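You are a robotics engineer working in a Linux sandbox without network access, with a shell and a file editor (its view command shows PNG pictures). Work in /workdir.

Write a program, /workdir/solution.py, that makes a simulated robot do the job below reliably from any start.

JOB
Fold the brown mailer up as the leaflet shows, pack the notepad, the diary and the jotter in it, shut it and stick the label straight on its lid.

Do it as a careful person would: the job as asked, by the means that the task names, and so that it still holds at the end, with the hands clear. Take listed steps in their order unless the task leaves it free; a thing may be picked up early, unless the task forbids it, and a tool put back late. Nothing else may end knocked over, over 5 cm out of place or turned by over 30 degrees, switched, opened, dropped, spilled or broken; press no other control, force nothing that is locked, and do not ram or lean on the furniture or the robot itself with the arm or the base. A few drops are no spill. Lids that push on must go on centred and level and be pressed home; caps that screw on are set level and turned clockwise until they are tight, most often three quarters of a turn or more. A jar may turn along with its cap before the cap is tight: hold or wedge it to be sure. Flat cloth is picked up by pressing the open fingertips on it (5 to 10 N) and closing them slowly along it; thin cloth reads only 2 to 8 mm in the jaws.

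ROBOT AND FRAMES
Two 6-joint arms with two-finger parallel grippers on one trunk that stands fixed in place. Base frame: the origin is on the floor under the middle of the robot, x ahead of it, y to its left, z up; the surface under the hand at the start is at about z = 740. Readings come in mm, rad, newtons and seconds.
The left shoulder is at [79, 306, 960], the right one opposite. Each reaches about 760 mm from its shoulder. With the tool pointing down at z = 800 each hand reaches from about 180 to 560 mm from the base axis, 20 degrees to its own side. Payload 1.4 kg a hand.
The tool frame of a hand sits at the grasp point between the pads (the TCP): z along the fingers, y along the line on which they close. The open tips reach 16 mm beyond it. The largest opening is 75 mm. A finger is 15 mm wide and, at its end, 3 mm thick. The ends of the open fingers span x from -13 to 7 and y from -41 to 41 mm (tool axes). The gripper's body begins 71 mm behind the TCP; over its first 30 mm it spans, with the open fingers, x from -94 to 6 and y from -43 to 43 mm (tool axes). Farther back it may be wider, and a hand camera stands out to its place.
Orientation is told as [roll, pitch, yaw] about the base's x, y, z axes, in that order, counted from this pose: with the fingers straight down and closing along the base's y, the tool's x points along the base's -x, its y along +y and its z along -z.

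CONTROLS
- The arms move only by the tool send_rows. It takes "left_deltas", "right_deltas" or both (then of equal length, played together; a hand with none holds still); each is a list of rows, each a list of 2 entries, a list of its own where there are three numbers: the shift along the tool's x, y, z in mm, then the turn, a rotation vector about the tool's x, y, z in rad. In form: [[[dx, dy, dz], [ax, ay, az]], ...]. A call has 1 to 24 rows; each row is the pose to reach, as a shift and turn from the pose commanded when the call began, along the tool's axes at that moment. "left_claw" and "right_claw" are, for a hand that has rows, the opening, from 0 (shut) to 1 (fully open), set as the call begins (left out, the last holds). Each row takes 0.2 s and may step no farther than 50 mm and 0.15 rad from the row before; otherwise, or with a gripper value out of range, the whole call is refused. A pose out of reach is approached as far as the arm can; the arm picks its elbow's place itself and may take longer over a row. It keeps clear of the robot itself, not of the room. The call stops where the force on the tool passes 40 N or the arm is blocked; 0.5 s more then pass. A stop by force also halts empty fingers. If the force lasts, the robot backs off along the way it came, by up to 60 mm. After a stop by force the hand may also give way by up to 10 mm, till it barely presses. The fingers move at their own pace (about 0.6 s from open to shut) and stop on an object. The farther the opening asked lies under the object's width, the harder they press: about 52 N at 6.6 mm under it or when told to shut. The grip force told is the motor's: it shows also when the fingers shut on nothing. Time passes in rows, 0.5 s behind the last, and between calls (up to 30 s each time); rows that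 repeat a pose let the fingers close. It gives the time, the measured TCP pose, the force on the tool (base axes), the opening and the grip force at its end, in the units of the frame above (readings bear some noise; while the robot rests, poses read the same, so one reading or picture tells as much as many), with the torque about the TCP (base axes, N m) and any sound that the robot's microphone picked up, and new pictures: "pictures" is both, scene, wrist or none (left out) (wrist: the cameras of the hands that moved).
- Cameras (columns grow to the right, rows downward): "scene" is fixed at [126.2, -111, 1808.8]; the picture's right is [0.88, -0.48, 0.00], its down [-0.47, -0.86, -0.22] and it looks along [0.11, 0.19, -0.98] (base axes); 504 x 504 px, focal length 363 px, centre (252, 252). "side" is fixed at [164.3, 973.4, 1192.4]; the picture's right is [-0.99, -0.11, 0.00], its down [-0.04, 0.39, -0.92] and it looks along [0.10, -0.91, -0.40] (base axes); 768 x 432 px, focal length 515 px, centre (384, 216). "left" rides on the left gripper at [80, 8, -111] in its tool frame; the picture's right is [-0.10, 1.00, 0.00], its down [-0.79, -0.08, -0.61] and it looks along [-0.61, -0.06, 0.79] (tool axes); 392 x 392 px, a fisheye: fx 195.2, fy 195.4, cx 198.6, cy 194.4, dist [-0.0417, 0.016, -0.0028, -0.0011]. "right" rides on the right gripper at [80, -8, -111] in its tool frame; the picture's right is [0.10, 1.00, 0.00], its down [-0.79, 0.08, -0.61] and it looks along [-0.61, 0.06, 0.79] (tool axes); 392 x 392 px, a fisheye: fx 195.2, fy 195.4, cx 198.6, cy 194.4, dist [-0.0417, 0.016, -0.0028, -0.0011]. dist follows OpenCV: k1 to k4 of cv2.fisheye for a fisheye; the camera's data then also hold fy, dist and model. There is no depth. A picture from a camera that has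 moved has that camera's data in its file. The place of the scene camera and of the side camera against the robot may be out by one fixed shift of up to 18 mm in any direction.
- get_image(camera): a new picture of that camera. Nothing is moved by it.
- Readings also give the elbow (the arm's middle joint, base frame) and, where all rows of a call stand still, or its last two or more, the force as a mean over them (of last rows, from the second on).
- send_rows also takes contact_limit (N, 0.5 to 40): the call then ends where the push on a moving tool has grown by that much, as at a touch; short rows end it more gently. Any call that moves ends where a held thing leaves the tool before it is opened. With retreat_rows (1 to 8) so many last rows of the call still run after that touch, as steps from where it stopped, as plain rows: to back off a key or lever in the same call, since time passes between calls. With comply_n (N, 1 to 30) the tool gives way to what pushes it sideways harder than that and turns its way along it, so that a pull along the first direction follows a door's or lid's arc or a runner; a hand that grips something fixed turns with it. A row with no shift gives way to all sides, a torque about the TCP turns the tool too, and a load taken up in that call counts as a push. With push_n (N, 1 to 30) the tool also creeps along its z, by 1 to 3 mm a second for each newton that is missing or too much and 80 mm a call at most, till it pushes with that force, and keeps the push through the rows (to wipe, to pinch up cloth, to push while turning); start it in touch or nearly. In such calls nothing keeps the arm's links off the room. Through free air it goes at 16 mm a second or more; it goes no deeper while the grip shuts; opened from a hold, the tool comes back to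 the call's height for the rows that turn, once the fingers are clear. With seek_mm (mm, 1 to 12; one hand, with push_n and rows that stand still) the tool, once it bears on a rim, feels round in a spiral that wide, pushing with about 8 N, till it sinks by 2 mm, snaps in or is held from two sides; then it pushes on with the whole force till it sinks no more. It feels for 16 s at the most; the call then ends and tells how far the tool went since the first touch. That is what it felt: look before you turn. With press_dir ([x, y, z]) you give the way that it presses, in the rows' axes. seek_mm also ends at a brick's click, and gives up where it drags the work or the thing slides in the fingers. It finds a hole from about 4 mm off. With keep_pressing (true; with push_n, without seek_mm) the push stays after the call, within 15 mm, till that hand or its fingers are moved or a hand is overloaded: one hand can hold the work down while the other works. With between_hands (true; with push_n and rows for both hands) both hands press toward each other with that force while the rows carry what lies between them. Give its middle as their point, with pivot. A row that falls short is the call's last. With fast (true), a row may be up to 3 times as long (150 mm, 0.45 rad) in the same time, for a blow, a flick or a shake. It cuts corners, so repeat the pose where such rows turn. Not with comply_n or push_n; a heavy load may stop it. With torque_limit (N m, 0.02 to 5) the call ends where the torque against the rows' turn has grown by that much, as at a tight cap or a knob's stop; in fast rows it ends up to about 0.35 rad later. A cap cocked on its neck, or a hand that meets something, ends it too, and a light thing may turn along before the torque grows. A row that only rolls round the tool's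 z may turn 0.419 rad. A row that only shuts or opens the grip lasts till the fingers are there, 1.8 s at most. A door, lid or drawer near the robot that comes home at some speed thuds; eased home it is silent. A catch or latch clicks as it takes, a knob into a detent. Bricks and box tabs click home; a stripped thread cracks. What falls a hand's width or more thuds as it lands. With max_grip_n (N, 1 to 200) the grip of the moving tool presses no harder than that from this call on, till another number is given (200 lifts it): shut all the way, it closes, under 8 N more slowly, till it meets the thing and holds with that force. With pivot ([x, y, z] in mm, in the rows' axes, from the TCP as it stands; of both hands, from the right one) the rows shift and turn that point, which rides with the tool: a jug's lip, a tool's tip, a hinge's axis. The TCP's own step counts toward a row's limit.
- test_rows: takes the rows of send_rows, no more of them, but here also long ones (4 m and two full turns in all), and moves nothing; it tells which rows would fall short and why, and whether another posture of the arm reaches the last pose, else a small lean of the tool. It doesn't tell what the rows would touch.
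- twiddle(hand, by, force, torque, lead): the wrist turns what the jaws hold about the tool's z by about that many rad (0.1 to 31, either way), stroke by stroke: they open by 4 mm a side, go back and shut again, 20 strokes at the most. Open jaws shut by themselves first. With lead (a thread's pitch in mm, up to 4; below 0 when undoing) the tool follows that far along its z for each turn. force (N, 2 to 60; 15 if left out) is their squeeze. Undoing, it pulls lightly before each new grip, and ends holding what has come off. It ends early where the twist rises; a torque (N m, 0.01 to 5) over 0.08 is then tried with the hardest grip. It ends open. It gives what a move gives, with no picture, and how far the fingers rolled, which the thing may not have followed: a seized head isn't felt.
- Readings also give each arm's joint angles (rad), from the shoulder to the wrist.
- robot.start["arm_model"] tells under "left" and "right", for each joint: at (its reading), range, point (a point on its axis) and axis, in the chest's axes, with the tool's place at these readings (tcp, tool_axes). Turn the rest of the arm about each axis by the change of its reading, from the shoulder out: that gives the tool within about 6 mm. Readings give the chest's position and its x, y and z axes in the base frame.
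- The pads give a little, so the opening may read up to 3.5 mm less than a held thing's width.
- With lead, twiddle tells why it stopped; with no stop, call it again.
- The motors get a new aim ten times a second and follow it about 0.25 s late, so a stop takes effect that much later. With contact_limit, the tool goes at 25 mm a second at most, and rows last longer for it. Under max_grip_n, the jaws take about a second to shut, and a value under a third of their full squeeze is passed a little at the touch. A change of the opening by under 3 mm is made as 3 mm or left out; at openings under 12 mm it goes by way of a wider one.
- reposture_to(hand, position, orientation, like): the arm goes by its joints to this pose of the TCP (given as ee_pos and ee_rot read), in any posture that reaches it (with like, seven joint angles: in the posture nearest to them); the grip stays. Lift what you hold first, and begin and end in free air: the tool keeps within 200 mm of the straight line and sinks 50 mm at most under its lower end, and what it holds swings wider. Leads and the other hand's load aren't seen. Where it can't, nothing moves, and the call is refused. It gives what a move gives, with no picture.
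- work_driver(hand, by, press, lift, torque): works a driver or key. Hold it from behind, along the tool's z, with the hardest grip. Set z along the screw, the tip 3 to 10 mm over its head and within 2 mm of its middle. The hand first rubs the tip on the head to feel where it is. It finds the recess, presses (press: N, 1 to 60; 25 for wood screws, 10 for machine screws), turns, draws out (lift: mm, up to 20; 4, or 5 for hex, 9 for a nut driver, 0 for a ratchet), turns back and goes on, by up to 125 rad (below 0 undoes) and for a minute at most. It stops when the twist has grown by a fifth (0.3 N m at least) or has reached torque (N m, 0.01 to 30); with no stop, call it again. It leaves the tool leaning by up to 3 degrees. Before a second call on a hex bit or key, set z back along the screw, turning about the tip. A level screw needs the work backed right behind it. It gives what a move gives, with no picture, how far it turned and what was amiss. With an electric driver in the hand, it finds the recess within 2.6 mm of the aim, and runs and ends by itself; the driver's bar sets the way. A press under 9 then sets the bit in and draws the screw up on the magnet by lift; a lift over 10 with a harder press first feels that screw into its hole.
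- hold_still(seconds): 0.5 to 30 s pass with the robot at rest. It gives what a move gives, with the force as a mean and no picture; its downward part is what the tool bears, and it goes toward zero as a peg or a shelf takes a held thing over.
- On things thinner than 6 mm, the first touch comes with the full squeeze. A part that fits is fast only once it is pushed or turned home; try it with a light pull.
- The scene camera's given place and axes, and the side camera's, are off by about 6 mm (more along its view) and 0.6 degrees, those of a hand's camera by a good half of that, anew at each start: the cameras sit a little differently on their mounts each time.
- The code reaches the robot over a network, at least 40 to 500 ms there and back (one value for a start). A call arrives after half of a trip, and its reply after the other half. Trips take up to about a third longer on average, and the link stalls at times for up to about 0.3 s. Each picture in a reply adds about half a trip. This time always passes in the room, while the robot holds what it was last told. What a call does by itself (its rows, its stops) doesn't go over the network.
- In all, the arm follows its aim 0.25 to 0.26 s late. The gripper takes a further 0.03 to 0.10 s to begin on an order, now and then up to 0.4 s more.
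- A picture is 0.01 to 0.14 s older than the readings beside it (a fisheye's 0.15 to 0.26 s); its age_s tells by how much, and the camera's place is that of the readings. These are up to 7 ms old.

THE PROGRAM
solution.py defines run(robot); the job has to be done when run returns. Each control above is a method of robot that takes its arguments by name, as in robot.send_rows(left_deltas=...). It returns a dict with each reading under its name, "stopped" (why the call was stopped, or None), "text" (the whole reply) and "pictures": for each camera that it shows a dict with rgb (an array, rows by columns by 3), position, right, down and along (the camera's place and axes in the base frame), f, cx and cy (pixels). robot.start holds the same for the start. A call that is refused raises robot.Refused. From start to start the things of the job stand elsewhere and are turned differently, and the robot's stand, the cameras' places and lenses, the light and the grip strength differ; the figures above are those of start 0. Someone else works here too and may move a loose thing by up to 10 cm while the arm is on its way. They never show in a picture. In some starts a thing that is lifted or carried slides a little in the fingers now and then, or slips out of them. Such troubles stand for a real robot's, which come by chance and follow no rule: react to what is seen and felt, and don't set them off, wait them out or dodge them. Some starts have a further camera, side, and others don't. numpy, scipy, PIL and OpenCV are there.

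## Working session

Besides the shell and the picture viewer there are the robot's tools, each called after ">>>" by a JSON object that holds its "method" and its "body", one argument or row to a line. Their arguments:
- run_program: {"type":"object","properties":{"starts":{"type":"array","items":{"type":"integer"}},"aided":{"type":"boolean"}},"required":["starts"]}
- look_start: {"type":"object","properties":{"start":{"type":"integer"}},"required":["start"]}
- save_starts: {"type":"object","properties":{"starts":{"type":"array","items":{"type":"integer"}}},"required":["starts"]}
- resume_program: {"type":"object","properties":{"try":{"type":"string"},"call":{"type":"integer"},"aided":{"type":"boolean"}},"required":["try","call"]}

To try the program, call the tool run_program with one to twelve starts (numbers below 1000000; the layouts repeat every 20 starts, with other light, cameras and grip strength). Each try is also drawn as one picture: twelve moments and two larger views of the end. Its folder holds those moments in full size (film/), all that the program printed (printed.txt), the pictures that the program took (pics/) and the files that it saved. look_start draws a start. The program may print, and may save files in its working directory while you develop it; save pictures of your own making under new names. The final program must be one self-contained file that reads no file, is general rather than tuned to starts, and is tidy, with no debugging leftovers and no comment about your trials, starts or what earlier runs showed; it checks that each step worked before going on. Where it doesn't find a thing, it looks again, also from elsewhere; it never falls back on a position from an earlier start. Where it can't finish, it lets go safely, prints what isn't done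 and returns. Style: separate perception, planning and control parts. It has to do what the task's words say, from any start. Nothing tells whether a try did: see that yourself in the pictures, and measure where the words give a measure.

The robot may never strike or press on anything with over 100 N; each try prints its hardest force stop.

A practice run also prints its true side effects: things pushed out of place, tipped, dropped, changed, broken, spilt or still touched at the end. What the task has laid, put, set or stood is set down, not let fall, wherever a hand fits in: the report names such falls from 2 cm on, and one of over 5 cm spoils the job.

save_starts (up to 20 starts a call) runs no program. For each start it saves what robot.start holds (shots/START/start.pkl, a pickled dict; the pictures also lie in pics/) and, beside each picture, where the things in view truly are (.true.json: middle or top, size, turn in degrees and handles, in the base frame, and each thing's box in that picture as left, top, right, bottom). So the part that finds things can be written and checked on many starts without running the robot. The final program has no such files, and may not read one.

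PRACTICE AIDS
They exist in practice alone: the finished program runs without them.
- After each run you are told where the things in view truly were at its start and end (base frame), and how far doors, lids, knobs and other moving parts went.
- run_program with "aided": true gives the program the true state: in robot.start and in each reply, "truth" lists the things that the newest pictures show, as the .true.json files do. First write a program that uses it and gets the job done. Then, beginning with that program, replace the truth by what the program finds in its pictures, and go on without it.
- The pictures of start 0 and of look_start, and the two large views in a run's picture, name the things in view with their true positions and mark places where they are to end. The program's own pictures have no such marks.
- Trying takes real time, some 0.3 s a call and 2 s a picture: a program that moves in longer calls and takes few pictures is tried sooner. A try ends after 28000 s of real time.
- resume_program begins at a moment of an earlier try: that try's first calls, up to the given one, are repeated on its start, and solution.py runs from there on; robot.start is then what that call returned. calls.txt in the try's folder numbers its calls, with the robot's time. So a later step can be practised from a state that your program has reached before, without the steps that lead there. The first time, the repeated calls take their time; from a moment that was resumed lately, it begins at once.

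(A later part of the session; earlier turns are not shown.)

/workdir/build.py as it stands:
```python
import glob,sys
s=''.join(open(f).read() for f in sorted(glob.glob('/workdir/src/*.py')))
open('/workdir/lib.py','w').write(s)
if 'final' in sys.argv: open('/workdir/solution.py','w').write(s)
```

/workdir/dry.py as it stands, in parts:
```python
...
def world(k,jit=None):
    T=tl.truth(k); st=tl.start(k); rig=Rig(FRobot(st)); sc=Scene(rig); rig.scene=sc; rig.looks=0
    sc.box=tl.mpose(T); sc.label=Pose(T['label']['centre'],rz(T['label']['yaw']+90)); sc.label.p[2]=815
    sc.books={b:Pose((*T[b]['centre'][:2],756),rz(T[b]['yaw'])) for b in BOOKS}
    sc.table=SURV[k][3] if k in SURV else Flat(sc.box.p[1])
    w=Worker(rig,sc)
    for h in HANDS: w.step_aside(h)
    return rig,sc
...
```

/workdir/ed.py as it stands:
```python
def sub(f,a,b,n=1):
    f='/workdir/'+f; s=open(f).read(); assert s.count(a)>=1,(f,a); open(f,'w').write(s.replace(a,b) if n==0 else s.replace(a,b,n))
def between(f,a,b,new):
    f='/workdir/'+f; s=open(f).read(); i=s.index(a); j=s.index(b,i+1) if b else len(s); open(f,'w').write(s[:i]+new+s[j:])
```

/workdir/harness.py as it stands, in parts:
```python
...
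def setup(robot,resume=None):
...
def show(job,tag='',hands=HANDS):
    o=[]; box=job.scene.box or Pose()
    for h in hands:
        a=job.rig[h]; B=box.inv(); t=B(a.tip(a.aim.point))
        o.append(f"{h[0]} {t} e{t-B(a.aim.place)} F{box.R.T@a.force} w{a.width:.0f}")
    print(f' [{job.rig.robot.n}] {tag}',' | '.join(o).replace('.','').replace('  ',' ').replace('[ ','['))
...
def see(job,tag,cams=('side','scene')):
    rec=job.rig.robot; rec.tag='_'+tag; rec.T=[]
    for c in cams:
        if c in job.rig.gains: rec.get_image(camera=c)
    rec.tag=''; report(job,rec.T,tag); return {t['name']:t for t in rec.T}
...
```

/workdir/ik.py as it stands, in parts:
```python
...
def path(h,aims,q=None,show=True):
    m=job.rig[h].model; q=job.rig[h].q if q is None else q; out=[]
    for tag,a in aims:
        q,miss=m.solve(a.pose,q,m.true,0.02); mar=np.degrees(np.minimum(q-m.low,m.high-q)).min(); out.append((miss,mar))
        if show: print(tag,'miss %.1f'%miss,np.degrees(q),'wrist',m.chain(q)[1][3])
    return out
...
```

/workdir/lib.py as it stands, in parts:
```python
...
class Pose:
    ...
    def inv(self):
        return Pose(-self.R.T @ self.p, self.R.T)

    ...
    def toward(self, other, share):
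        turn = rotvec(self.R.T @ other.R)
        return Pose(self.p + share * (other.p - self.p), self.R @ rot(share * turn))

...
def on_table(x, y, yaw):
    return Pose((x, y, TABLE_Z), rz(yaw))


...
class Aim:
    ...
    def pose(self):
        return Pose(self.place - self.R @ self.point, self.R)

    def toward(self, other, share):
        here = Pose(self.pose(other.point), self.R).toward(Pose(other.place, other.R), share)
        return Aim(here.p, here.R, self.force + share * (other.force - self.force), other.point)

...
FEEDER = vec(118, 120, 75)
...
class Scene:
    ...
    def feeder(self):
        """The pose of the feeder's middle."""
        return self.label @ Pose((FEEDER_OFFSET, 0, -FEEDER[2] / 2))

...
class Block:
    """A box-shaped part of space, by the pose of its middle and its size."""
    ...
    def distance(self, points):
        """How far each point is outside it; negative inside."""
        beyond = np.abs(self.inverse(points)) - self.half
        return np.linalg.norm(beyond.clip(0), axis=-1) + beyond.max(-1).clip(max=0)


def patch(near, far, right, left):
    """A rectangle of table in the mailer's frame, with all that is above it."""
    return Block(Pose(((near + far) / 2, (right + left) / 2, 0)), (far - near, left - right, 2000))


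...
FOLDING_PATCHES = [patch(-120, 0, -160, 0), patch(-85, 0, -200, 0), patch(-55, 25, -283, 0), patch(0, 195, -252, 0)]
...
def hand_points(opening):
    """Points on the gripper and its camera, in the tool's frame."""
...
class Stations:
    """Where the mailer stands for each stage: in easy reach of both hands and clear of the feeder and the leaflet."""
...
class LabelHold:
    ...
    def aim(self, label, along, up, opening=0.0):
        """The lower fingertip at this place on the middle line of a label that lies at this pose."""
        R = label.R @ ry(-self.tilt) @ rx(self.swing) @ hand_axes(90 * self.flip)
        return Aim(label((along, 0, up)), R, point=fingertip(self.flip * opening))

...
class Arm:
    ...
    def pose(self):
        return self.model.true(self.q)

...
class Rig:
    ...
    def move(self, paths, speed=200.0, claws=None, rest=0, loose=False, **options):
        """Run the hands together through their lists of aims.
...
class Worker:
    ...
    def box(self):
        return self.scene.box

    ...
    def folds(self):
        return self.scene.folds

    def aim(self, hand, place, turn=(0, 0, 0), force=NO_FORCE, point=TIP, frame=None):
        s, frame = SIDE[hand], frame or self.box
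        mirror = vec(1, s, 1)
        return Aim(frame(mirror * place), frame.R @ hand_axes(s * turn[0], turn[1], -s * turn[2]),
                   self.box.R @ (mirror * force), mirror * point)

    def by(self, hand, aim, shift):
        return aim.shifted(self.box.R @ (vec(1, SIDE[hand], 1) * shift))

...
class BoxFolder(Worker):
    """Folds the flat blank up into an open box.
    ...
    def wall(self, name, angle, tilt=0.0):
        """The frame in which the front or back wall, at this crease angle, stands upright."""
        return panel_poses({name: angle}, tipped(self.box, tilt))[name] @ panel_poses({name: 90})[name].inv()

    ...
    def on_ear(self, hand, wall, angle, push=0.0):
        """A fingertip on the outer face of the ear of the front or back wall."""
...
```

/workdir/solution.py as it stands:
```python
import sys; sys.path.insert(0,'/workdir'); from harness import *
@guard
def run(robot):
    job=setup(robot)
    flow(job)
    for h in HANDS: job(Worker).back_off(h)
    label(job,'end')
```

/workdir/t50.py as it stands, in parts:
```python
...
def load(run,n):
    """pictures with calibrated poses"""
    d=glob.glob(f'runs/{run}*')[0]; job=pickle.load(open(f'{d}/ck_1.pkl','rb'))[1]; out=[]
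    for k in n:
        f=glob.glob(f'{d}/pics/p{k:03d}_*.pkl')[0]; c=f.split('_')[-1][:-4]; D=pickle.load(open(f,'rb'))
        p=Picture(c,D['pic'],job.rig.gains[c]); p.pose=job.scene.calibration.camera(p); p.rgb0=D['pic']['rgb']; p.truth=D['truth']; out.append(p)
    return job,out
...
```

```bash
cd /workdir && ./ov 174 | cut -c1-200
```

```text
## 174_start300
 [451] rect sight (-0.8,-1.6,1.1) drop 1.24 ('true', ([-3., -1., 0.]))
 hold 42 58 -1 station [362. -6.] -1 label [ 291. -278.] 16
 left way 0
 [477] rect align (-2.6,2.7,0.4) drop 0.66 ('true', ([-0., 4., 3.]))
 left way 0
 [512] rect inspect (-9.8,2.4,0.8) drop 0.99 ('true', ([-11., 2., -1.]))
== done @512 cpu 85
 label (([ -9., -18., 59.]), (1.8), 2)
## 174_start303
 [402] swing_lid_down/shut: stopped in row 17 (right hand): the held thing left the tool; the commanded pose is now the measured one
 [404] swing_lid_down/shut: stopped in row 1 (right hand): the held thing left the tool; the commanded pose is now the measured one
 [421] rect sight (-1.4,-1.4,1.7) drop 1.36 ('true', ([-2., 1., 0.]))
 [447] rect sight (-1.4,-1.5,-1.4) drop 1.38 ('true', ([-2., 1., 0.]))
 hold 50 52 -1 station [435. 58.] 4 label [ 240. -227.] 35
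 left way 0
 [470] rect align (-0.1,-1.9,0.1) drop 0.43 ('true', ([ 0., -2., 1.]))
 left way 0
 [505] rect inspect (-7.0,4.6,0.6) drop 1.00 ('true', ([-8., 3., -1.]))
== done @505 cpu 74
 label (([ -6., -17., 59.]), (1.8), 2)
## 174_start306
 [145] overfold_front_wall/raise_front_wall: stopped in row 7 (right hand): the force on the tool passed its limit at 40 N (the readings are from after the stop); the com
 [309] travel/stow: stopped in row 7 (left hand): the held thing left the tool; the commanded pose is now the measured one
 BLOCKED stopped in row 7 (left hand): the held thing left the tool; the comman travel/stow
 [320] packed notepad False (([-68., 361., 8.]), 71, 0)
 [323] fetch notepad [302. 393.] 161 moved 57 err -2,-0,0
 [466] rect sight (-2.8,-1.6,0.9) drop 1.24 ('true', ([-3., 1., 0.]))
 hold 50 0 1 station [356. 28.] 0 label [ 420. -202.] -5
 left way 0
 [515] rect align (-5.0,3.9,-0.2) drop 0.93 ('true', ([-2., 5., -1.]))
 left way 0
 [550] rect inspect (1.8,-1.0,0.0) drop 0.99 ('true', ([ 1., -1., -1.]))
== done @550 cpu 88
 label (([ 3., -21., 59.]), (-0.3), 2)
## 174_start307
 BLOCKED the jotter is not between the fingers fetch/pack
 [394] packed jotter False (([ 66., 420., 8.]), 74, 0)
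 [397] fetch jotter [432. 416.] 164 moved 70 err -4,2,0
 [491] rect sight (-2.0,0.7,-0.3) drop 1.24 ('true', ([ 0., -1., 0.]))
 [521] rect sight (-1.8,0.2,-0.0) drop 1.27 ('true', ([ 0., -1., 0.]))
 hold 50 30 -1 station [424. -5.] 0 label [ 358. -337.] 33
 left way 0
 [548] rect align (-1.3,-0.7,-0.2) drop 0.81 ('true', ([ 2., -1., 4.]))
 left way 0
 [583] rect inspect (1.4,1.3,-0.1) drop 0.98 ('true', ([ 2., -2., -1.]))
== done @583 cpu 96
 label (([ 4., -22., 59.]), (-1.2), 2)
## 174_start310
 [316] travel/stow: stopped in row 7 (left hand): the held thing left the tool; the commanded pose is now the measured one
 BLOCKED stopped in row 7 (left hand): the held thing left the tool; the comman travel/stow
 [327] packed notepad False (([ 48., 260., 19.]), 23, 13)
 [330] fetch notepad [423. 256.] 110 moved 95 err 4,-0,-0
 [336] fetch/pack: stopped in row 4 (left hand): the held thing left the tool; the commanded pose is now the measured one
 BLOCKED stopped in row 4 (left hand): the held thing left the tool; the comman fetch/pack
 [347] packed notepad False (([ 54., 262., 18.]), 21, 12)
 [350] fetch notepad [429. 258.] 107 moved 11 err 5,-1,-1
 [480] swing_lid_down/shut: stopped in row 8 (right hand): the held thing left the tool; the commanded pose is now the measured one
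 [497] rect sight (-2.8,-0.6,0.6) drop 1.32 ('true', ([-3., 1., 0.]))
 hold 50 0 1 station [354. -1.] -5 label [ 339. -356.] -38
 left way 0
 [524] rect align (-7.4,-2.3,-1.2) drop 0.90 ('true', ([-4., -2., -1.]))
 left way 0
 [559] rect inspect (2.2,0.7,1.4) drop 0.96 ('true', ([ 1., -0., -1.]))
== done @559 cpu 92
 label (([ 3., -20., 59.]), (3.3), 2)
## 174_start311
 [458] rect sight (-1.1,0.0,-1.5) drop 1.33 ('true', ([-1., -2., 0.]))
 [490] rect sight (-0.7,0.0,-1.3) drop 1.32 ('true', ([-1., -2., 0.]))
 hold 42 15 -1 station [367. 1.] 13 label [ 398. -477.] 35
 left way 1
 [520] rect align (4.2,-8.3,-4.2) drop 0.78 ('true', ([-8., -3., 3.]))
 left way 0
 [555] rect inspect (-10.9,3.8,3.9) drop 0.99 ('true', ([-13., 4., -1.]))
== done @555 cpu 101
 label (([-11., -16., 59.]), (3.0), 2)
## 174_start312
 [466] rect sight (-2.4,-1.6,-0.4) drop 1.28 ('true', ([-1., -1., 0.]))
 hold 50 -15 1 station [359. -3.] -2 label [ 345. -399.] -30
 left way 0
 [499] rect align (-0.7,2.6,1.1) drop 0.91 ('true', ([2., 4., 1.]))
 left way 0
 [534] rect inspect (2.6,-0.2,-0.7) drop 0.80 ('true', ([ 2., 0., -1.]))
== done @534 cpu 84
 label (([ 4., -20., 59.]), (-0.0), 2)
## 174_start313
 [315] travel/stow: stopped in row 17 (left hand): the held thing left the tool; the commanded pose is now the measured one
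 BLOCKED stopped in row 17 (left hand): the held thing left the tool; the comma travel/stow
 [326] packed notepad False (([-16., 238., 8.]), 11, 0)
 [329] fetch notepad [355. 230.] 101 moved 222 err 1,-3,1
 [359] fetch/pack: stopped in row 4 (left hand): the held thing left the tool; the commanded pose is now the measured one
 BLOCKED stopped in row 4 (left hand): the held thing left the tool; the comman fetch/pack
 [370] packed diary False (([-91., 359., 8.]), -5, 0)
 [480] swing_lid_down/shut: stopped in row 17 (right hand): the held thing left the tool; the commanded pose is now the measured one
 [497] rect sight (-2.8,0.9,-1.1) drop 1.38 ('true', ([-1., 1., 0.]))
 hold 35 0 1 station [357. -9.] 0 label [ 393. -309.] 20
 left way 0
 [531] rect align (-3.5,-2.4,0.6) drop 0.79 ('true', ([-2., -0., 1.]))
 left way 1
 [567] rect inspect (2.6,-0.2,-0.4) drop 0.99 ('true', ([ 1., -1., -1.]))
== done @567 cpu 93
 label (([ 3., -21., 59.]), (-0.4), 2)
## 174_start314
 [55] slide_book notepad [278. 487.] 92 moved 55 err 1,-4,0
 [427] swing_lid_down/shut: stopped in row 9 (right hand): the held thing left the tool; the commanded pose is now the measured one
 [444] rect sight (0.2,3.2,-54.8) drop 1.38 ('true', ([2., 4., 0.]))
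 hold 50 0 1 station [362. 9.] -1 label [ 406. -226.] -7
 left way 0
 [487] rect align (-3.8,2.6,0.8) drop 0.89 ('true', ([-2., 3., 1.]))
 left way 0
 [522] rect inspect (3.2,0.2,-0.8) drop 0.99 ('true', ([ 0., -1., 0.]))
== done @522 cpu 86
 label (([ 2., -21., 60.]), (-0.2), 2)
## 174_start315
 [132] overfold_front_wall/raise_front_wall: stopped in row 8 (right hand): the force on the tool passed its limit at 40 N (the readings are from after the stop); the com
 [186] fold_ear/fold_ears: stopped in row 3 (right hand): the force on the tool passed its limit at 40 N (the readings are from after the stop); the commanded pose is now
 BLOCKED stopped in row 3 (right hand): the force on the tool passed its limit fold_ear/fold_ears
Trying again: the right back ear crease does not stay folded.
 [244] fold_ear/fold_ears: stopped in row 3 (right hand): the force on the tool passed its limit at 40 N (the readings are from after the stop); the commanded pose is now
 BLOCKED stopped in row 3 (right hand): the force on the tool passed its limit fold_ear/fold_ears
Trying again: the right back ear crease does not stay folded.
 [422] travel/stow: stopped in row 8 (left hand): the held thing left the tool; the commanded pose is now the measured one
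 BLOCKED stopped in row 8 (left hand): the held thing left the tool; the comman travel/stow
 [433] packed diary False (([ 68., 340., 8.]), 62, 0)
 [436] fetch diary [432. 335.] 151 moved 73 err 0,1,-0
 [543] swing_lid_down/shut: stopped in row 17 (right hand): the held thing left the tool; the commanded pose is now the measured one
 [560] rect sight (-5.4,-2.1,2.5) drop 1.48 ('true', ([-3., -0., 0.]))
 hold 50 0 1 station [354. -6.] -1 label [ 514. -266.] 2
 left way 0
 [625] rect align (-0.7,2.4,-0.3) drop 0.64 ('true', ([1., 3., 0.]))
 left way 0
 [660] rect inspect (2.0,-1.7,0.2) drop 0.99 ('true', ([ 0., -4., -1.]))
== done @660 cpu 95
 label (([ 2., -24., 59.]), (0.1), 2)
## 174_start317
 [457] swing_lid_down/shut: stopped in row 17 (right hand): the held thing left the tool; the commanded pose is now the measured one
 [474] rect sight (1.0,-1.4,-1.3) drop 1.49 ('true', ([-0., -0., 0.]))
 hold 50 0 1 station [353. 16.] -4 label [ 415. -223.] -7
 left way 0
 [521] rect align (-9.5,4.1,-0.1) drop 0.59 ('true', ([-9., 4., -0.]))
 left way 0
 [556] rect inspect (1.3,-1.5,0.8) drop 1.00 ('true', ([-1., -4., -1.]))
== done @556 cpu 85
 label (([ 1., -24., 59.]), (1.5), 2)
## 174_start319
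 [417] rect sight (-2.7,-1.1,0.7) drop 1.33 ('true', ([-0., -0., 0.]))
 [450] rect sight (-2.5,-1.4,0.7) drop 1.30 ('true', ([-0., -0., 0.]))
 hold 50 45 -1 station [397. -9.] 2 label [ 331. -305.] 19
 left way 0
 [480] rect align (-0.6,0.8,-0.4) drop 0.82 ('true', ([0., 1., 2.]))
 left way 0
 [515] rect inspect (1.7,-0.4,0.6) drop 0.99 ('true', ([-2., -2., -1.]))
== done @515 cpu 82
 label (([ 0., -22., 59.]), (1.6), 2)
```

```bash
cd /workdir && cp -r src src_bak_174 && python3 build.py final && cp solution.py final_174.py; sed -n '/== 4/,/== 7/p' runs/174_start315/log.txt | sed -E 's/ +$//; s/  +/ /g' | cut -c1-150; head -4 runs/174_start315/log.txt; echo; sed -n '/== 8/,/== 9/p' runs/174_start310/log.txt | sed -E 's/ +$//; s/  +/ /g' | cut -c1-150
```

```text
== 4 raise_front_wall @98
 [103] loc raise_front_wall (334,-7,7) tilt43
 [111] loc bend_front_wall (338,-6,8) front=97
 [115] loc bend_front_wall (396,50,4) front=89
 [122] loc raise_front_wall (396,50,5) front=51
 [132] overfold_front_wall/raise_front_wall: stopped in row 8 (right hand): the force on the tool passed its limit at 40 N (the readings are from afte
 [138] loc overfold_front_wall (405,53,-0) front=83 Lfe=-10 Rfe=-10 THINKS front=59 Lfe=-41 Rfe=-41
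 [147] loc raise_front_wall (405,53,-0) Lfe=-42 Rfe=-42
== 5 fold_ears @147
 [153] loc fold_ears (405,53,-0) Lfe=90
 [159] loc fold_ears (405,53,-0) back=32 Lbe=89
 [166] loc hold_front_wall (404,53,-0) front=90
 [172] loc hold_front_wall (404,53,-0)
 [178] loc fold_ears (404,53,-0) Rfe=90
 [184] loc fold_ears (403,53,-0)
 [186] fold_ear/fold_ears: stopped in row 3 (right hand): the force on the tool passed its limit at 40 N (the readings are from after the stop); the c
 BLOCKED stopped in row 3 (right hand): the force on the tool passed its limit fold_ear/fold_ears
 [196] loc fold_ears (403,53,-0)
 [202] loc fold_ears (403,54,-0)
Trying again: the right back ear crease does not stay folded.
 [213] loc start_over (403,54,-0)
 [225] loc hold_front_wall (404,54,-0)
 [230] loc hold_front_wall (404,54,-0)
 [236] loc fold_ears (403,54,-0)
 [242] loc fold_ears (403,54,-0)
 [244] fold_ear/fold_ears: stopped in row 3 (right hand): the force on the tool passed its limit at 40 N (the readings are from after the stop); the c
 BLOCKED stopped in row 3 (right hand): the force on the tool passed its limit fold_ear/fold_ears
 [254] loc fold_ears (403,54,0)
Trying again: the right back ear crease does not stay folded.
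 [265] loc start_over (403,54,0)
 [277] loc hold_front_wall (403,55,0)
 [282] loc hold_front_wall (403,55,0)
 [288] loc fold_ears (402,54,0) Rbe=90
== 6 fold_right_wall @288
 [298] loc fold_right_wall (398,65,1)
 [309] loc fold_right_wall (399,65,1) Ro=38
 [317] loc fold_right_wall (394,67,4) back=86 Lw=2 THINKS Lw=16
 [323] loc beside_flap (391,68,3) THINKS Lw=16
 [331] lever_in/lock_side: heard: click, click
 [342] loc fold_right_wall (387,69,2) Lw=7 lid=-1 Ri=98 Ro=90 Rt=82
== 7 fold_left_wall @342
== 0 survey @0
  offset [8. 2.] 0.4 errs ['3,-1,-0', '-2,1,0', '1,-1,0', '0,0,1']
  stations [335.   0.] [396.  55.] [400.   0.] [360.   0.]
== 1 make_room @41

== 8 pack @306
 [309] fetch notepad [502. 309.] 144 moved 1 err 2,-2,-0
 [311] fetch notepad [503. 306.] 143 moved 3 err ?
 [316] travel/stow: stopped in row 7 (left hand): the held thing left the tool; the commanded pose is now the measured one
 BLOCKED stopped in row 7 (left hand): the held thing left the tool; the comman travel/stow
 [327] loc lies_packed (367,-1,-1) Li=87 Lt=92 THINKS Li=98 Lt=82
 [327] packed notepad False (array([ 48., 260., 19.]), 23, 13)
 [330] fetch notepad [423. 256.] 110 moved 95 err 4,-0,-0
 [332] fetch notepad [422. 249.] 110 moved 7 err ?
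 [336] fetch/pack: stopped in row 4 (left hand): the held thing left the tool; the commanded pose is now the measured one
 BLOCKED stopped in row 4 (left hand): the held thing left the tool; the comman fetch/pack
 [347] loc lies_packed (367,-1,-1) THINKS Li=98 Lt=82
 [347] packed notepad False (array([ 54., 262., 18.]), 21, 12)
 [350] fetch notepad [429. 258.] 107 moved 11 err 5,-1,-1
 [352] fetch notepad [427. 253.] 110 moved 5 err ?
 [360] loc stow (367,-1,-1) THINKS Li=98 Lt=82
 [371] loc lies_packed (363,-1,-1) THINKS Li=98 Lt=82
 [371] packed notepad True (array([ 2., 3., 11.]), 2, 0)
 [374] fetch diary [297. 406.] -8 moved 2 err -2,-3,-1
 [376] fetch diary [297. 406.] 173 moved 1 err ?
 [384] loc stow (363,-1,-1) THINKS Li=98 Lt=82
 [395] loc lies_packed (363,-1,-1) THINKS Li=98 Lt=82
 [395] packed diary True (array([-4., -5., 27.]), 3, 0)
 [398] fetch jotter [357. 300.] 165 moved 4 err -2,1,1
 [400] fetch jotter [355. 299.] 164 moved 2 err ?
 [408] loc stow (363,-1,-1) THINKS Li=98 Lt=82
 [419] loc lies_packed (363,-1,-1) THINKS Li=98 Lt=82
 [419] packed jotter True (array([-6., -7., 43.]), 3, 0)
== 9 fold_flaps @419
```

```bash
cd /workdir && grep -n "^FEEDER\|def feeder" -A3 lib.py | head -12; cat > t82.py <<'E'
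from harness import *
import sys
for run,c in (('174_start315',178),('174_start317',None),('174_start306',None),('174_start314',None),('174_start303',None),('174_start300',None),('174_start319',None)):
    n,job=pickle.load(open(f'runs/{run}/ck/{c}.pkl' if c else f'runs/{run}/ck_5.pkl','rb'))
    w=job(BoxFolder); hand=RIGHT; wall='back'
    if not c: w.folds['back']=32
    F=Block(job.scene.feeder,FEEDER)
    lean = w.box.inv() @ w.wall(wall, w.folds[wall])
    behind = [np.maximum(lean(place), (0, 0, 5.5)) for place in ((80, 144, 76), (78, 144, 40))]
    B = [w.aim(hand, place, (0, 12, 45)) for place in behind]
    A = [w.by(hand, B[0], shift) for shift in ((-10, 45, 110), (0, 36, 36))]
    sw=[w.on_ear(hand,wall,a) for a in (0,22,44)]
    print(run,'back',round(w.folds['back']),'box',w.box.p[:2].round(),round(w.box.yaw),'feeder',w.box.inv()(job.scene.feeder.p).round(),round(job.scene.feeder.yaw),[b.round() for b in behind])
    P=A+B+sw; o=[]
    for a,b in zip(P,P[1:]):
        for s in (0,.33,.67):
            pts=a.toward(b,s).pose(hand_points(0)); d=F.distance(pts); o.append(f"{d.min():.0f}")
    print('   ',' '.join(o))
E
python3 t82.py
cat > solution.py <<'E'
import sys; sys.path.insert(0,'/workdir'); from harness import *
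@guard
def run(robot):
    job=setup(robot,('174_start315',178))
    w=job(BoxFolder); hand=RIGHT; wall='back'; rig=job.rig
    lean = w.box.inv() @ w.wall(wall, w.folds[wall])
    behind = [np.maximum(lean(place), (0, 0, 5.5)) for place in ((80, 144, 76), (78, 144, 40))]
    B = [w.aim(hand, place, (0, 12, 45)) for place in behind]
    A = [w.by(hand, B[0], shift) for shift in ((-10, 45, 110), (0, 36, 36))]
    rig.move({hand:A},claws={hand:0},rest=1); show(job,'A',[hand]); see(job,'A',('scene','side','right'))
    for a in (A[1].toward(B[0],.5),B[0],B[1]):
        rig.move({hand:a},speed=60,rest=1); show(job,'B',[hand]); see(job,'B',('scene','side','right'))
E
```

```text
696:FEEDER = vec(118, 120, 75)
697:FEEDER_OFFSET = 39.0                # from the label's middle to the feeder's, along the label
698-
699-
700-def whiteness(picture):
--
851:    def feeder(self):
852-        """The pose of the feeder's middle."""
853-        return self.label @ Pose((FEEDER_OFFSET, 0, -FEEDER[2] / 2))
854-
174_start315 back 31 box [404.  53.] 0 feeder [ 152. -314.   38.] 3 [array([134., 144.,  22.]), array([102., 144.,   6.])]
    80 62 37 12 0 -0 3 1 -3 -2 -2 -1 -0 -0 6 7 13 20
174_start317 back 32 box [402. 136.] 2 feeder [  38. -363.   38.] -6 [array([133., 144.,  23.]), array([102., 144.,   6.])]
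    93 72 54 38 42 37 40 37 35 35 35 35 35 37 39 42 48 55
174_start306 back 32 box [406. 153.] -1 feeder [  58. -355.   38.] -3 [array([133., 144.,  23.]), array([102., 144.,   6.])]
    89 66 44 28 29 34 35 33 31 30 30 30 31 34 38 42 49 55
174_start314 back 32 box [399. 142.] 4 feeder [  19. -372.   38.] -9 [array([133., 144.,  23.]), array([102., 144.,   6.])]
    100 82 61 45 45 43 48 44 41 39 39 39 39 42 45 47 52 58
174_start303 back 32 box [397.  60.] 6 feeder [-154. -247.   38.] 36 [array([133., 144.,  23.]), array([102., 144.,   6.])]
    128 111 99 91 89 85 83 71 60 50 46 43 41 38 35 34 35 37
174_start300 back 32 box [405. 112.] 0 feeder [ -78. -375.   38.] 18 [array([133., 144.,  23.]), array([102., 144.,   6.])]
    112 93 77 68 64 62 64 55 48 43 41 40 39 41 43 45 52 58
174_start319 back 32 box [397.  83.] 4 feeder [ -56. -368.   38.] 21 [array([133., 144.,  23.]), array([102., 144.,   6.])]
    104 82 61 47 48 42 44 37 33 33 34 35 36 37 39 41 47 54
```

>>> {"method": "resume_program", "body": {
  "try": "174_start315",
  "call": 178,
  "aided": true
}}

```text
start 315: the program ran to its end; ended at 323 s after 16 calls; force stops 1, the hardest at 40 N; side effects: order box front is still touched; order label feed is still touched; picture: runs/175_start315/film.png
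truly, at the start (base frame, mm): brown mailer middle [322.0, -11.0, 741.0], turned -82.0 degrees; notepad middle [342.0, 322.0, 748.0], turned -13.0 degrees; brown mailer inside top [326.0, -10.0, 743.0], turned -82.0 degrees; diary middle [472.0, 390.0, 748.0], turned 6.0 degrees; jotter middle [472.0, 270.0, 748.0], turned -127.0 degrees; label middle [506.0, -268.0, 815.0], turned -88.0 degrees; brown mailer left inner wall middle [295.0, 189.0, 741.0], turned to 0.0 degrees (shut 90.0, open 0.0); brown mailer right outer wall middle [341.0, -147.0, 741.0], turned to 0.0 degrees (shut 90.0, open 0.0); brown mailer left wall top middle [299.0, 157.0, 741.0], turned to 0.0 degrees (shut 90.0, open 0.0); brown mailer right front ear middle [254.0, -153.0, 741.0], turned to -0.0 degrees (shut 90.0, open 0.0); brown mailer front wall middle [235.0, -23.0, 741.0], turned to 0.0 degrees (shut 90.0, open 0.0); brown mailer right wall top middle [345.0, -179.0, 741.0], turned to 0.0 degrees (shut 90.0, open 0.0); brown mailer right back ear middle [426.0, -129.0, 741.0], turned to 0.0 degrees (shut 90.0, open 0.0); brown mailer left outer wall middle [304.0, 125.0, 741.0], turned to 0.0 degrees (shut 90.0, open 0.0); brown mailer back wall middle [410.0, 1.0, 741.0], turned to -0.0 degrees (shut 90.0, open 0.0); brown mailer right inner wall middle [350.0, -211.0, 741.0], turned to 0.0 degrees (shut 90.0, open 0.0)
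truly, at the end (base frame, mm): brown mailer middle [397.0, 50.0, 741.0], turned -91.0 degrees; notepad middle [336.0, 343.0, 748.0], turned -12.0 degrees; brown mailer inside top [401.0, 50.0, 743.0], turned -91.0 degrees; diary middle [472.0, 390.0, 748.0], turned 6.0 degrees; jotter middle [488.0, 515.0, 748.0], turned -127.0 degrees; label middle [506.0, -268.0, 815.0], turned -88.0 degrees; brown mailer front wall middle [337.0, 50.0, 770.0], turned to 89.8 degrees (shut 90.0, open 0.0); brown mailer right lid wing middle [553.0, -70.0, 803.0], turned to 0.2 degrees (shut 90.0, open 0.0); brown mailer left front ear middle [365.0, 155.0, 769.0], turned to 89.5 degrees (shut 90.0, open 0.0); brown mailer right back ear middle [478.0, -82.0, 756.0], turned to 0.1 degrees (shut 90.0, open 0.0); brown mailer left outer wall middle [398.0, 187.0, 742.0], turned to 0.3 degrees (shut 90.0, open 0.0); label feeder middle [544.0, -267.0, 777.0], turned -88.0 degrees; brown mailer left back ear middle [466.0, 155.0, 778.0], turned to 88.8 degrees (shut 90.0, open 0.0); brown mailer left wall top middle [398.0, 220.0, 742.0], turned to -0.0 degrees (shut 90.0, open 0.0); brown mailer right wall top middle [395.0, -120.0, 742.0], turned to -0.0 degrees (shut 90.0, open 0.0); brown mailer right inner wall middle [394.0, -152.0, 742.0], turned to -0.0 degrees (shut 90.0, open 0.0)
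truly, parts that move: brown mailer left inner wall turns from 90 (shut) to 0 (open) degrees: 0 at the start, 0 to 0 on the way, -0 at the end; brown mailer right outer wall turns from 90 (shut) to 0 (open) degrees: 0 at the start, 0 to 0.8 on the way, 0.1 at the end; brown mailer left wall top turns from 90 (shut) to 0 (open) degrees: 0 at the start, 0 to 0 on the way, -0 at the end; brown mailer right front ear turns from 90 (shut) to 0 (open) degrees: -0 at the start, -78.9 to 172 on the way, 89.6 at the end; brown mailer front wall turns from 90 (shut) to 0 (open) degrees: 0 at the start, 0 to 162.1 on the way, 89.8 at the end; brown mailer right wall top turns from 90 (shut) to 0 (open) degrees: 0 at the start, 0 to 0 on the way, -0 at the end; brown mailer right back ear turns from 90 (shut) to 0 (open) degrees: 0 at the start, 0 to 0.1 on the way, 0.1 at the end; brown mailer left outer wall turns from 90 (shut) to 0 (open) degrees: 0 at the start, 0 to 0.6 on the way, 0.3 at the end
```

```bash
cd /workdir && ./lg 175 | cut -c1-220; ls runs/175*/pics | grep "^p.*png" | tr '\n' ' '; cat mont.py
```

```text
#### 175_start315
resumed at 178 off 0.1
 [179] A r [131 -180 58] e[-2 -0 -0] F[-1 -0 2] w0
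 [182] A (404,53,-0)
 [183] B r [133 -165 43] e[-0 -3 2] F[3 -2 3] w0
 [186] B (404,53,-0)
 [187] B r [137 -164 41] e[4 -20 19] F[-9 -8 11] w0
 [190] B (404,53,-0)
 [191] B r [141 -164 44] e[39 -20 39] F[5 -8 10] w0
 [194] B (404,53,-0)
END
p180_A_scene.png p181_A_side.png p182_A_right.png p184_B_scene.png p185_B_side.png p186_B_right.png p188_B_scene.png p189_B_side.png p190_B_right.png p192_B_scene.png p193_B_side.png p194_B_right.png import sys,cv2,glob,os,numpy as np
# mont.py run cols height item[:x0,y0,x1,y1] ...   item = glob in runs/<run>*/pics (or a path); writes v/a.png
run,cols,H=sys.argv[1],int(sys.argv[2]),int(sys.argv[3]); ims=[]
if os.path.exists('/workdir/v/a.png'): os.remove('/workdir/v/a.png')
for a in sys.argv[4:]:
    f,*c=a.split(':')
    for f in sorted(glob.glob(f) if '/' in f else glob.glob(f'/workdir/runs/{run}*/pics/{f}.png')):
        im=cv2.imread(f)
        if c: x0,y0,x1,y1=map(int,c[0].split(',')); im=im[y0:y1,x0:x1]
        im=(255*(im/255.)**.8).astype(np.uint8)
        im=cv2.resize(im,(int(im.shape[1]*H/im.shape[0]),H),interpolation=cv2.INTER_CUBIC if H>im.shape[0] else cv2.INTER_AREA)
        cv2.putText(im,f.split('/')[-1][:-4],(3,14),0,.5,(0,255,255),1); ims.append(im)
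rows=[np.hstack(ims[i:i+cols]) for i in range(0,len(ims),cols)]; W=max(r.shape[1] for r in rows)
cv2.imwrite('/workdir/v/a.png',np.vstack([np.pad(r,((0,0),(0,W-r.shape[1]),(0,0))) for r in rows]))
```

```bash
cd /workdir && cat dry.py | head -60
```

```text
"""offline dry run: ideal world, real planning + kinematics"""
import sys,pickle,inspect,time,tl,lib
from lib import *
np.set_printoptions(precision=0,suppress=True,linewidth=200)
SURV=pickle.load(open('surveys.pkl','rb'))
class Flat:
    def __init__(s,y0): s.y0=y0
    def room(s,p): return np.minimum(np.minimum(660-p[...,0],s.y0+540-p[...,1]),p[...,0]-200)
class FRobot:
    def __init__(s,st): s.start=st
LOG=[]
def names(): return [f.function for f in inspect.stack(0)[2:] if f.function not in('move','grip','<lambda>','repeat','fold','attempt','travel','touch','hold','press','lift_off','one','<module>','<genexpr>','<listcomp>')]
def send(rig,plan,claws,options,*a):
    plan=rig._split_long_rows(plan); nm=names(); rig.calls=getattr(rig,'calls',0)+1+len(next(iter(plan.values())))//25
    for h,rows in plan.items():
        a=rig[h]
        if len(plan)==1: LAST[h]=nm[0]
        if h in claws: a.width=56 if claws[h]==0 and nm[0]=='fetch' else claws[h]
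        for r in rows: LOG.append((nm,h,r,a.width,dict(rig.scene.books),rig.scene.box))
        a.aim,a.aim_q,a.slack,a.command=rows[-1]; a.q=a.aim_q
    if nm[0]=='lever_in': rig.lev=getattr(rig,'lev',0)+1; rig.clicks+=2*(rig.lev%4==0)
Rig._send=send
def locate(s,expected=None,*a): s.folds={**s.folds,**(expected or {})}; s.rig.looks+=1
Scene.locate=locate; Scene.look=lambda s,*c:[None]
Worker.pinches=lambda s,h,n=1:n==3 or s.rig[h].aim.force.any() and LAST.get(h) in('take_front_wall','raise_side','take_lid','pinch_lid','fold_wing') or LAST.get(h) in('catch_front_wall','take_lid')
LAST={}
def psight(s,b,among,p=None):
    if not p: s.look_at(LEFT,s.scene.books[b].p)
    return True
Packer.sight=psight
def packed(s,b,l):
    s.rig.move({LEFT: s.in_box(0, -25, 215, 130)}); s.scene.books[b]=Pose((9999,0,0)); return True
Packer.lies_packed=packed
Labeller.sight=lambda s:s.look_at(RIGHT,s.scene.label.p)
lib.fit_label=lambda P,pose,**k:(pose,1)
Rig.can_follow=lambda *a:True
_rep=Worker.repeat
def rep(s,what,hand,act,done,expected=None,tries=3): act(); s.scene.locate(expected)
Worker.repeat=rep
def world(k,jit=None):
    T=tl.truth(k); st=tl.start(k); rig=Rig(FRobot(st)); sc=Scene(rig); rig.scene=sc; rig.looks=0
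    sc.box=tl.mpose(T); sc.label=Pose(T['label']['centre'],rz(T['label']['yaw']+90)); sc.label.p[2]=815
    sc.books={b:Pose((*T[b]['centre'][:2],756),rz(T[b]['yaw'])) for b in BOOKS}
    sc.table=SURV[k][3] if k in SURV else Flat(sc.box.p[1])
    w=Worker(rig,sc)
    for h in HANDS: w.step_aside(h)
    return rig,sc
def one(k,verbose=False,only=None):
    LOG.clear(); rig,sc=world(k); S=Stations(sc); f=lambda P:f'({P.p[0]:.0f},{P.p[1]:.0f})'; b0=dict(sc.books); t0=time.time()
    out=[f'{k}: A{f(S.raising)} B{f(S.folding)} R{f(S.rolling)} P{f(S.packing)}']
    for name,W,step,_ in STEPS[1:]:
        if only and step.__name__ not in only: continue
        try: step(W(rig,sc))
        except Failed as e:
            import traceback; out.append(f'FAIL {[t.name for t in traceback.extract_tb(e.__traceback__)][1:4]} {e}')
            for h in HANDS: rig[h].q=rig[h].model.at.copy(); rig[h].aim_q=rig[h].q.copy(); rig[h].aim=Aim(rig[h].tip(),rig[h].pose.R); rig[h].command=rig[h].model.told(rig[h].q)
        if step.__name__=='make_room': out.append('slid '+' '.join(f'{b[0]}{f(b0[b])}>{f(sc.books[b])}' for b in BOOKS if sc.books[b] is not b0[b]))
    out.append(f'end{f(sc.box)}/{sc.box.yaw:.0f}')
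    F=Block(sc.feeder,FEEDER); bad={}
    def note(k,v): bad[k]=min(bad.get(k,99),v)
```

```bash
cd /workdir && sed -n 60,100p dry.py; cat > t83.py <<'E'
from dry import *
import lib
def dense():
    P=hand_points(0); extra=[]
    for a in P:
        for b in P:
            if 0<np.linalg.norm(a-b)<125: extra+= [a+(b-a)*s for s in (.33,.67)]
    E=np.array(extra); E=np.unique((E/4).round()*4,axis=0); return np.vstack([P,E])
D=dense(); print(len(D))
for k in range(20):
    rig,sc=world(k); o=[]
    for patches in ([patch(-120, 0, -160, 0), patch(-85, 0, -200, 0), patch(-55, 25, -283, 0), patch(0, 195, -252, 0)],
                    [patch(-120, 0, -160, 0), patch(-85, 0, -200, 0), patch(-55, 25, -283, 0), patch(0, 195, -252, 0), patch(90, 215, -272, 0)]):
        lib.FOLDING_PATCHES[:]=patches; S=Stations(sc); F=Block(sc.feeder,FEEDER); w=BoxFolder(rig,sc)
        sc.box=on_table(S.folding.p[0]+8,S.folding.p[1]-2,1); sc.folds['back']=32; hand=RIGHT; wall='back'
        lean = w.box.inv() @ w.wall(wall, 32)
        behind = [np.maximum(lean(place), (0, 0, 5.5)) for place in ((80, 144, 76), (78, 144, 40))]
        B = [w.aim(hand, place, (0, 12, 45)) for place in behind]
        A = [w.by(hand, B[0], shift) for shift in ((-10, 45, 110), (0, 36, 36))]
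        P=A+B+[w.on_ear(hand,wall,a) for a in (0,22,44,66)]
        d=min(F.distance(a.toward(b,s).pose(D)).min() for a,b in zip(P,P[1:]) for s in (0,.25,.5,.75))
        o.append(f"y{S.folding.p[1]:.0f} clear {d:.0f} feeder {w.box.inv()(sc.feeder.p)[:2]}")
    print(k,' | '.join(o))
E
python3 t83.py
```

```text
    def note(k,v): bad[k]=min(bad.get(k,99),v)
    for nm,h,(aim,q,sl,cmd),w,books,box in LOG:
        m=rig[h].model; TP=m.true(q); P=TP(DENSE(w)); n=nm[0]+h[0].upper()
        if (d:=np.degrees(TP.gap(aim.pose)[1]))>3: note(n+':dev',-d)
        if h==RIGHT and nm[0]!='take' and (d:=F.distance(P).min())<8: note(n+':feeder',d)
        if h==LEFT and nm[0] not in('fetch','stow','slide','slide_one') and (d:=min(book_block(b).distance(P).min() for b in books.values()))<5: note(n+':book',d)
        c=cmd((85,8*SIDE[h],-118))
        if 778<c[2]<866 and c[0]<186 and abs(c[1])<470: note(n+':camx',c[0]-181)
        if (d:=ROBOT_PLATE.distance(P).min())<4: note(n+':plate',d)
        if q[2]<.6: note(n+':elb',q[2]*100)
        j=q+m.give(q,aim); mar=np.degrees(np.minimum(j-m.low,m.high-j))
        if mar.min()<0: note(n+f':J{mar.argmin()+1}',mar.min())
        low=P[P[:,2]<860]
        if len(low) and (d:=sc.table.room(low[low[:,0]>560]-np.outer(low[low[:,0]>560,2]-740,(0.25,0,0))).min(initial=99))<0 and h==RIGHT and nm[0] in('fold_ear','raise_side','lock_side') and k in SURV: note(n+':leaf',d)
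    print(' '.join(out),'|',' '.join(f'{k}={v:.0f}' for k,v in bad.items()),f'[{rig.calls} calls {rig.looks} looks {time.time()-t0:.0f}s]',flush=True)
    return rig,sc
_D={}
def DENSE(w):
    w=round(w)
    if w not in _D:
        P=hand_points(w); F=P[:32].reshape(8,4,3); o=[0,1,3,4,5,6,7,2,0]
        _D[w]=np.vstack([P]+[F[a]+(F[b]-F[a])*s for a,b in zip(o,o[1:]) for s in (.25,.5,.75)])
    return _D[w]
if __name__=='__main__':
    for k in map(int,sys.argv[1:]): one(k)
1282
0 y105 clear 33 feeder [ -79. -368.] | y105 clear 33 feeder [ -79. -368.]
1 y0 clear 92 feeder [  74. -452.] | y0 clear 92 feeder [  74. -452.]
2 y0 clear 27 feeder [  49. -368.] | y0 clear 27 feeder [  49. -368.]
3 y85 clear 30 feeder [-132. -281.] | y85 clear 30 feeder [-132. -281.]
4 y80 clear -1 feeder [ 186. -328.] | y100 clear 12 feeder [ 186. -348.]
5 y50 clear 40 feeder [ -80. -350.] | y50 clear 40 feeder [ -80. -350.]
6 y150 clear 28 feeder [  35. -355.] | y150 clear 28 feeder [  35. -355.]
7 y60 clear 34 feeder [ -31. -377.] | y60 clear 34 feeder [ -31. -377.]
8 y0 clear 22 feeder [ 183. -353.] | y0 clear 22 feeder [ 183. -353.]
9 y10 clear 5 feeder [  65. -347.] | y10 clear 5 feeder [  65. -347.]
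10 y10 clear 30 feeder [ -22. -376.] | y10 clear 30 feeder [ -22. -376.]
11 y0 clear 95 feeder [  18. -460.] | y0 clear 95 feeder [  18. -460.]
12 y0 clear 71 feeder [ -16. -415.] | y0 clear 71 feeder [ -16. -415.]
13 y70 clear 26 feeder [  12. -364.] | y70 clear 26 feeder [  12. -364.]
14 y135 clear 36 feeder [  32. -364.] | y135 clear 36 feeder [  32. -364.]
15 y50 clear -2 feeder [ 135. -317.] | y70 clear 11 feeder [ 135. -337.]
16 y0 clear 70 feeder [  21. -429.] | y0 clear 70 feeder [  21. -429.]
17 y140 clear 33 feeder [  49. -363.] | y140 clear 33 feeder [  49. -363.]
18 y5 clear -0 feeder [ 228. -309.] | y35 clear 19 feeder [ 228. -339.]
19 y90 clear 34 feeder [ -41. -372.] | y90 clear 34 feeder [ -41. -372.]
```

```bash
cd /workdir && python3 - <<'E'
from ed import *
sub('src/e_planning.py',"patch(0, 195, -252, 0)]","patch(0, 222, -277, 0)]")
sub('t83.py',"patch(0, 195, -252, 0), patch(90, 215, -272, 0)]","patch(0, 222, -277, 0)]")
sub('dry.py',"'slide','slide_one')","'slide','slide_one','slide_book')")
E
python3 build.py; python3 t83.py | cut -d'|' -f2 | tr '\n' ';' | sed 's/feeder \[[^]]*\]//g'; echo; time ./dryall | cut -c1-260
```

```text
1282; y105 clear 33 ; y0 clear 92 ; y0 clear 27 ; y85 clear 30 ; y105 clear 15 ; y50 clear 40 ; y150 clear 28 ; y60 clear 34 ; y0 clear 22 ; y25 clear 18 ; y10 clear 30 ; y0 clear 95 ; y0 clear 71 ; y70 clear 26 ; y135 clear 36 ; y75 clear 16 ; y0 clear 70 ; y140 clear 33 ; y40 clear 22 ; y90 clear 34 ;
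0: A(335,50) B(396,105) R(400,0) P(360,0) slid n(237,468)>(272,504) d(304,347)>(356,408) j(506,322)>(500,408) end(360,0)/0 | fold_wingR:feeder=7 leave_lidR:feeder=7 layR:feeder=8 
1: A(335,0) B(396,0) R(400,0) P(360,0) slid n(590,138)>(308,300) d(588,274)>(536,312) j(435,228)>(416,312) end(360,0)/0 |  
2: A(335,0) B(396,0) R(400,0) P(360,0) slid d(430,302)>(476,336) j(638,253)>(512,456) end(360,0)/0 |  
3: A(335,125) B(396,85) R(400,15) P(360,55) slid j(511,375)>(512,432) end(430,55)/0 | bend_front_wallR:feeder=7 let_goR:feeder=7 
4: A(335,0) B(396,105) R(400,0) P(360,0) slid d(557,352)>(500,408) j(635,451)>(476,540) end(360,0)/0 |  
5: A(315,20) B(396,50) R(400,0) P(360,0) slid n(252,469)>(272,480) end(360,0)/0 |  
6: A(335,100) B(396,150) R(400,35) P(360,35) slid n(228,411)>(284,444) j(546,340)>(464,564) end(360,35)/0 | slide_bookL:plate=3 slideL:camx=-31 slideL:plate=3 dragR:feeder=3 overfold_front_wallL:dev=-5 take_lidL:dev=-4 fold_wingR:feeder=7 leave_lidR:feeder=7 
7: A(335,0) B(396,60) R(400,0) P(360,0) slid n(542,285)>(344,492) d(421,236)>(512,360) end(430,0)/0 | fold_wingR:feeder=7 
8: A(335,0) B(396,0) R(400,0) P(360,0) slid n(329,241)>(308,300) j(629,169)>(404,396) end(360,0)/0 |  
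9: A(335,0) B(396,25) R(400,0) P(360,0) slid n(482,272)>(368,324) j(633,285)>(536,324) end(430,0)/0 |  
10: A(330,0) B(396,10) R(400,0) P(360,0) slid n(499,280)>(500,312) d(220,232)>(296,420) j(486,165)>(356,312) end(360,0)/0 | fetchL:camx=4 
11: A(335,0) B(396,0) R(400,0) P(360,0) slid n(530,156)>(536,288) d(258,266)>(284,300) end(360,0)/15 |  
12: A(305,0) B(396,0) R(400,0) P(360,0) slid n(219,289)>(284,300) d(435,223)>(440,312) j(569,172)>(524,420) end(360,0)/0 | fold_earR:leaf=-8 
13: A(335,5) B(396,70) R(400,0) P(360,0) slid d(345,317)>(272,348) j(448,310)>(464,372) end(360,0)/0 | fold_wingR:feeder=7 leave_lidR:feeder=8 
14: A(335,75) B(396,135) R(400,10) P(360,10) slid n(290,380)>(272,420) d(402,365)>(404,444) j(539,346)>(512,444) end(360,10)/0 | slideL:plate=3 slide_bookL:plate=3 overfold_front_wallL:dev=-3 fold_wingR:feeder=7 leave_lidR:feeder=7 
15: A(335,0) B(396,75) R(400,0) P(360,0) slid n(342,322)>(332,372) d(472,390)>(392,468) j(472,270)>(476,372) end(360,0)/0 | fold_wingR:feeder=7 
16: A(335,0) B(396,0) R(400,0) P(360,0) slid n(423,223)>(344,288) d(475,337)>(428,360) j(595,145)>(536,300) end(360,0)/15 |  
17: A(335,80) B(396,140) R(400,20) P(360,15) slid n(314,399)>(308,432) j(627,350)>(464,564) end(360,15)/0 | overfold_front_wallL:dev=-4 fold_wingR:feeder=7 leave_lidR:feeder=7 
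18: A(335,0) B(396,40) R(400,0) P(360,0) slid d(506,238)>(488,516) end(360,0)/0 |  
19: A(335,30) B(396,90) R(400,0) P(360,0) slid j(518,335)>(524,396) end(360,0)/0 | fold_wingR:feeder=7 
real	2m9.461s
user	4m13.733s
sys	0m0.305s
```

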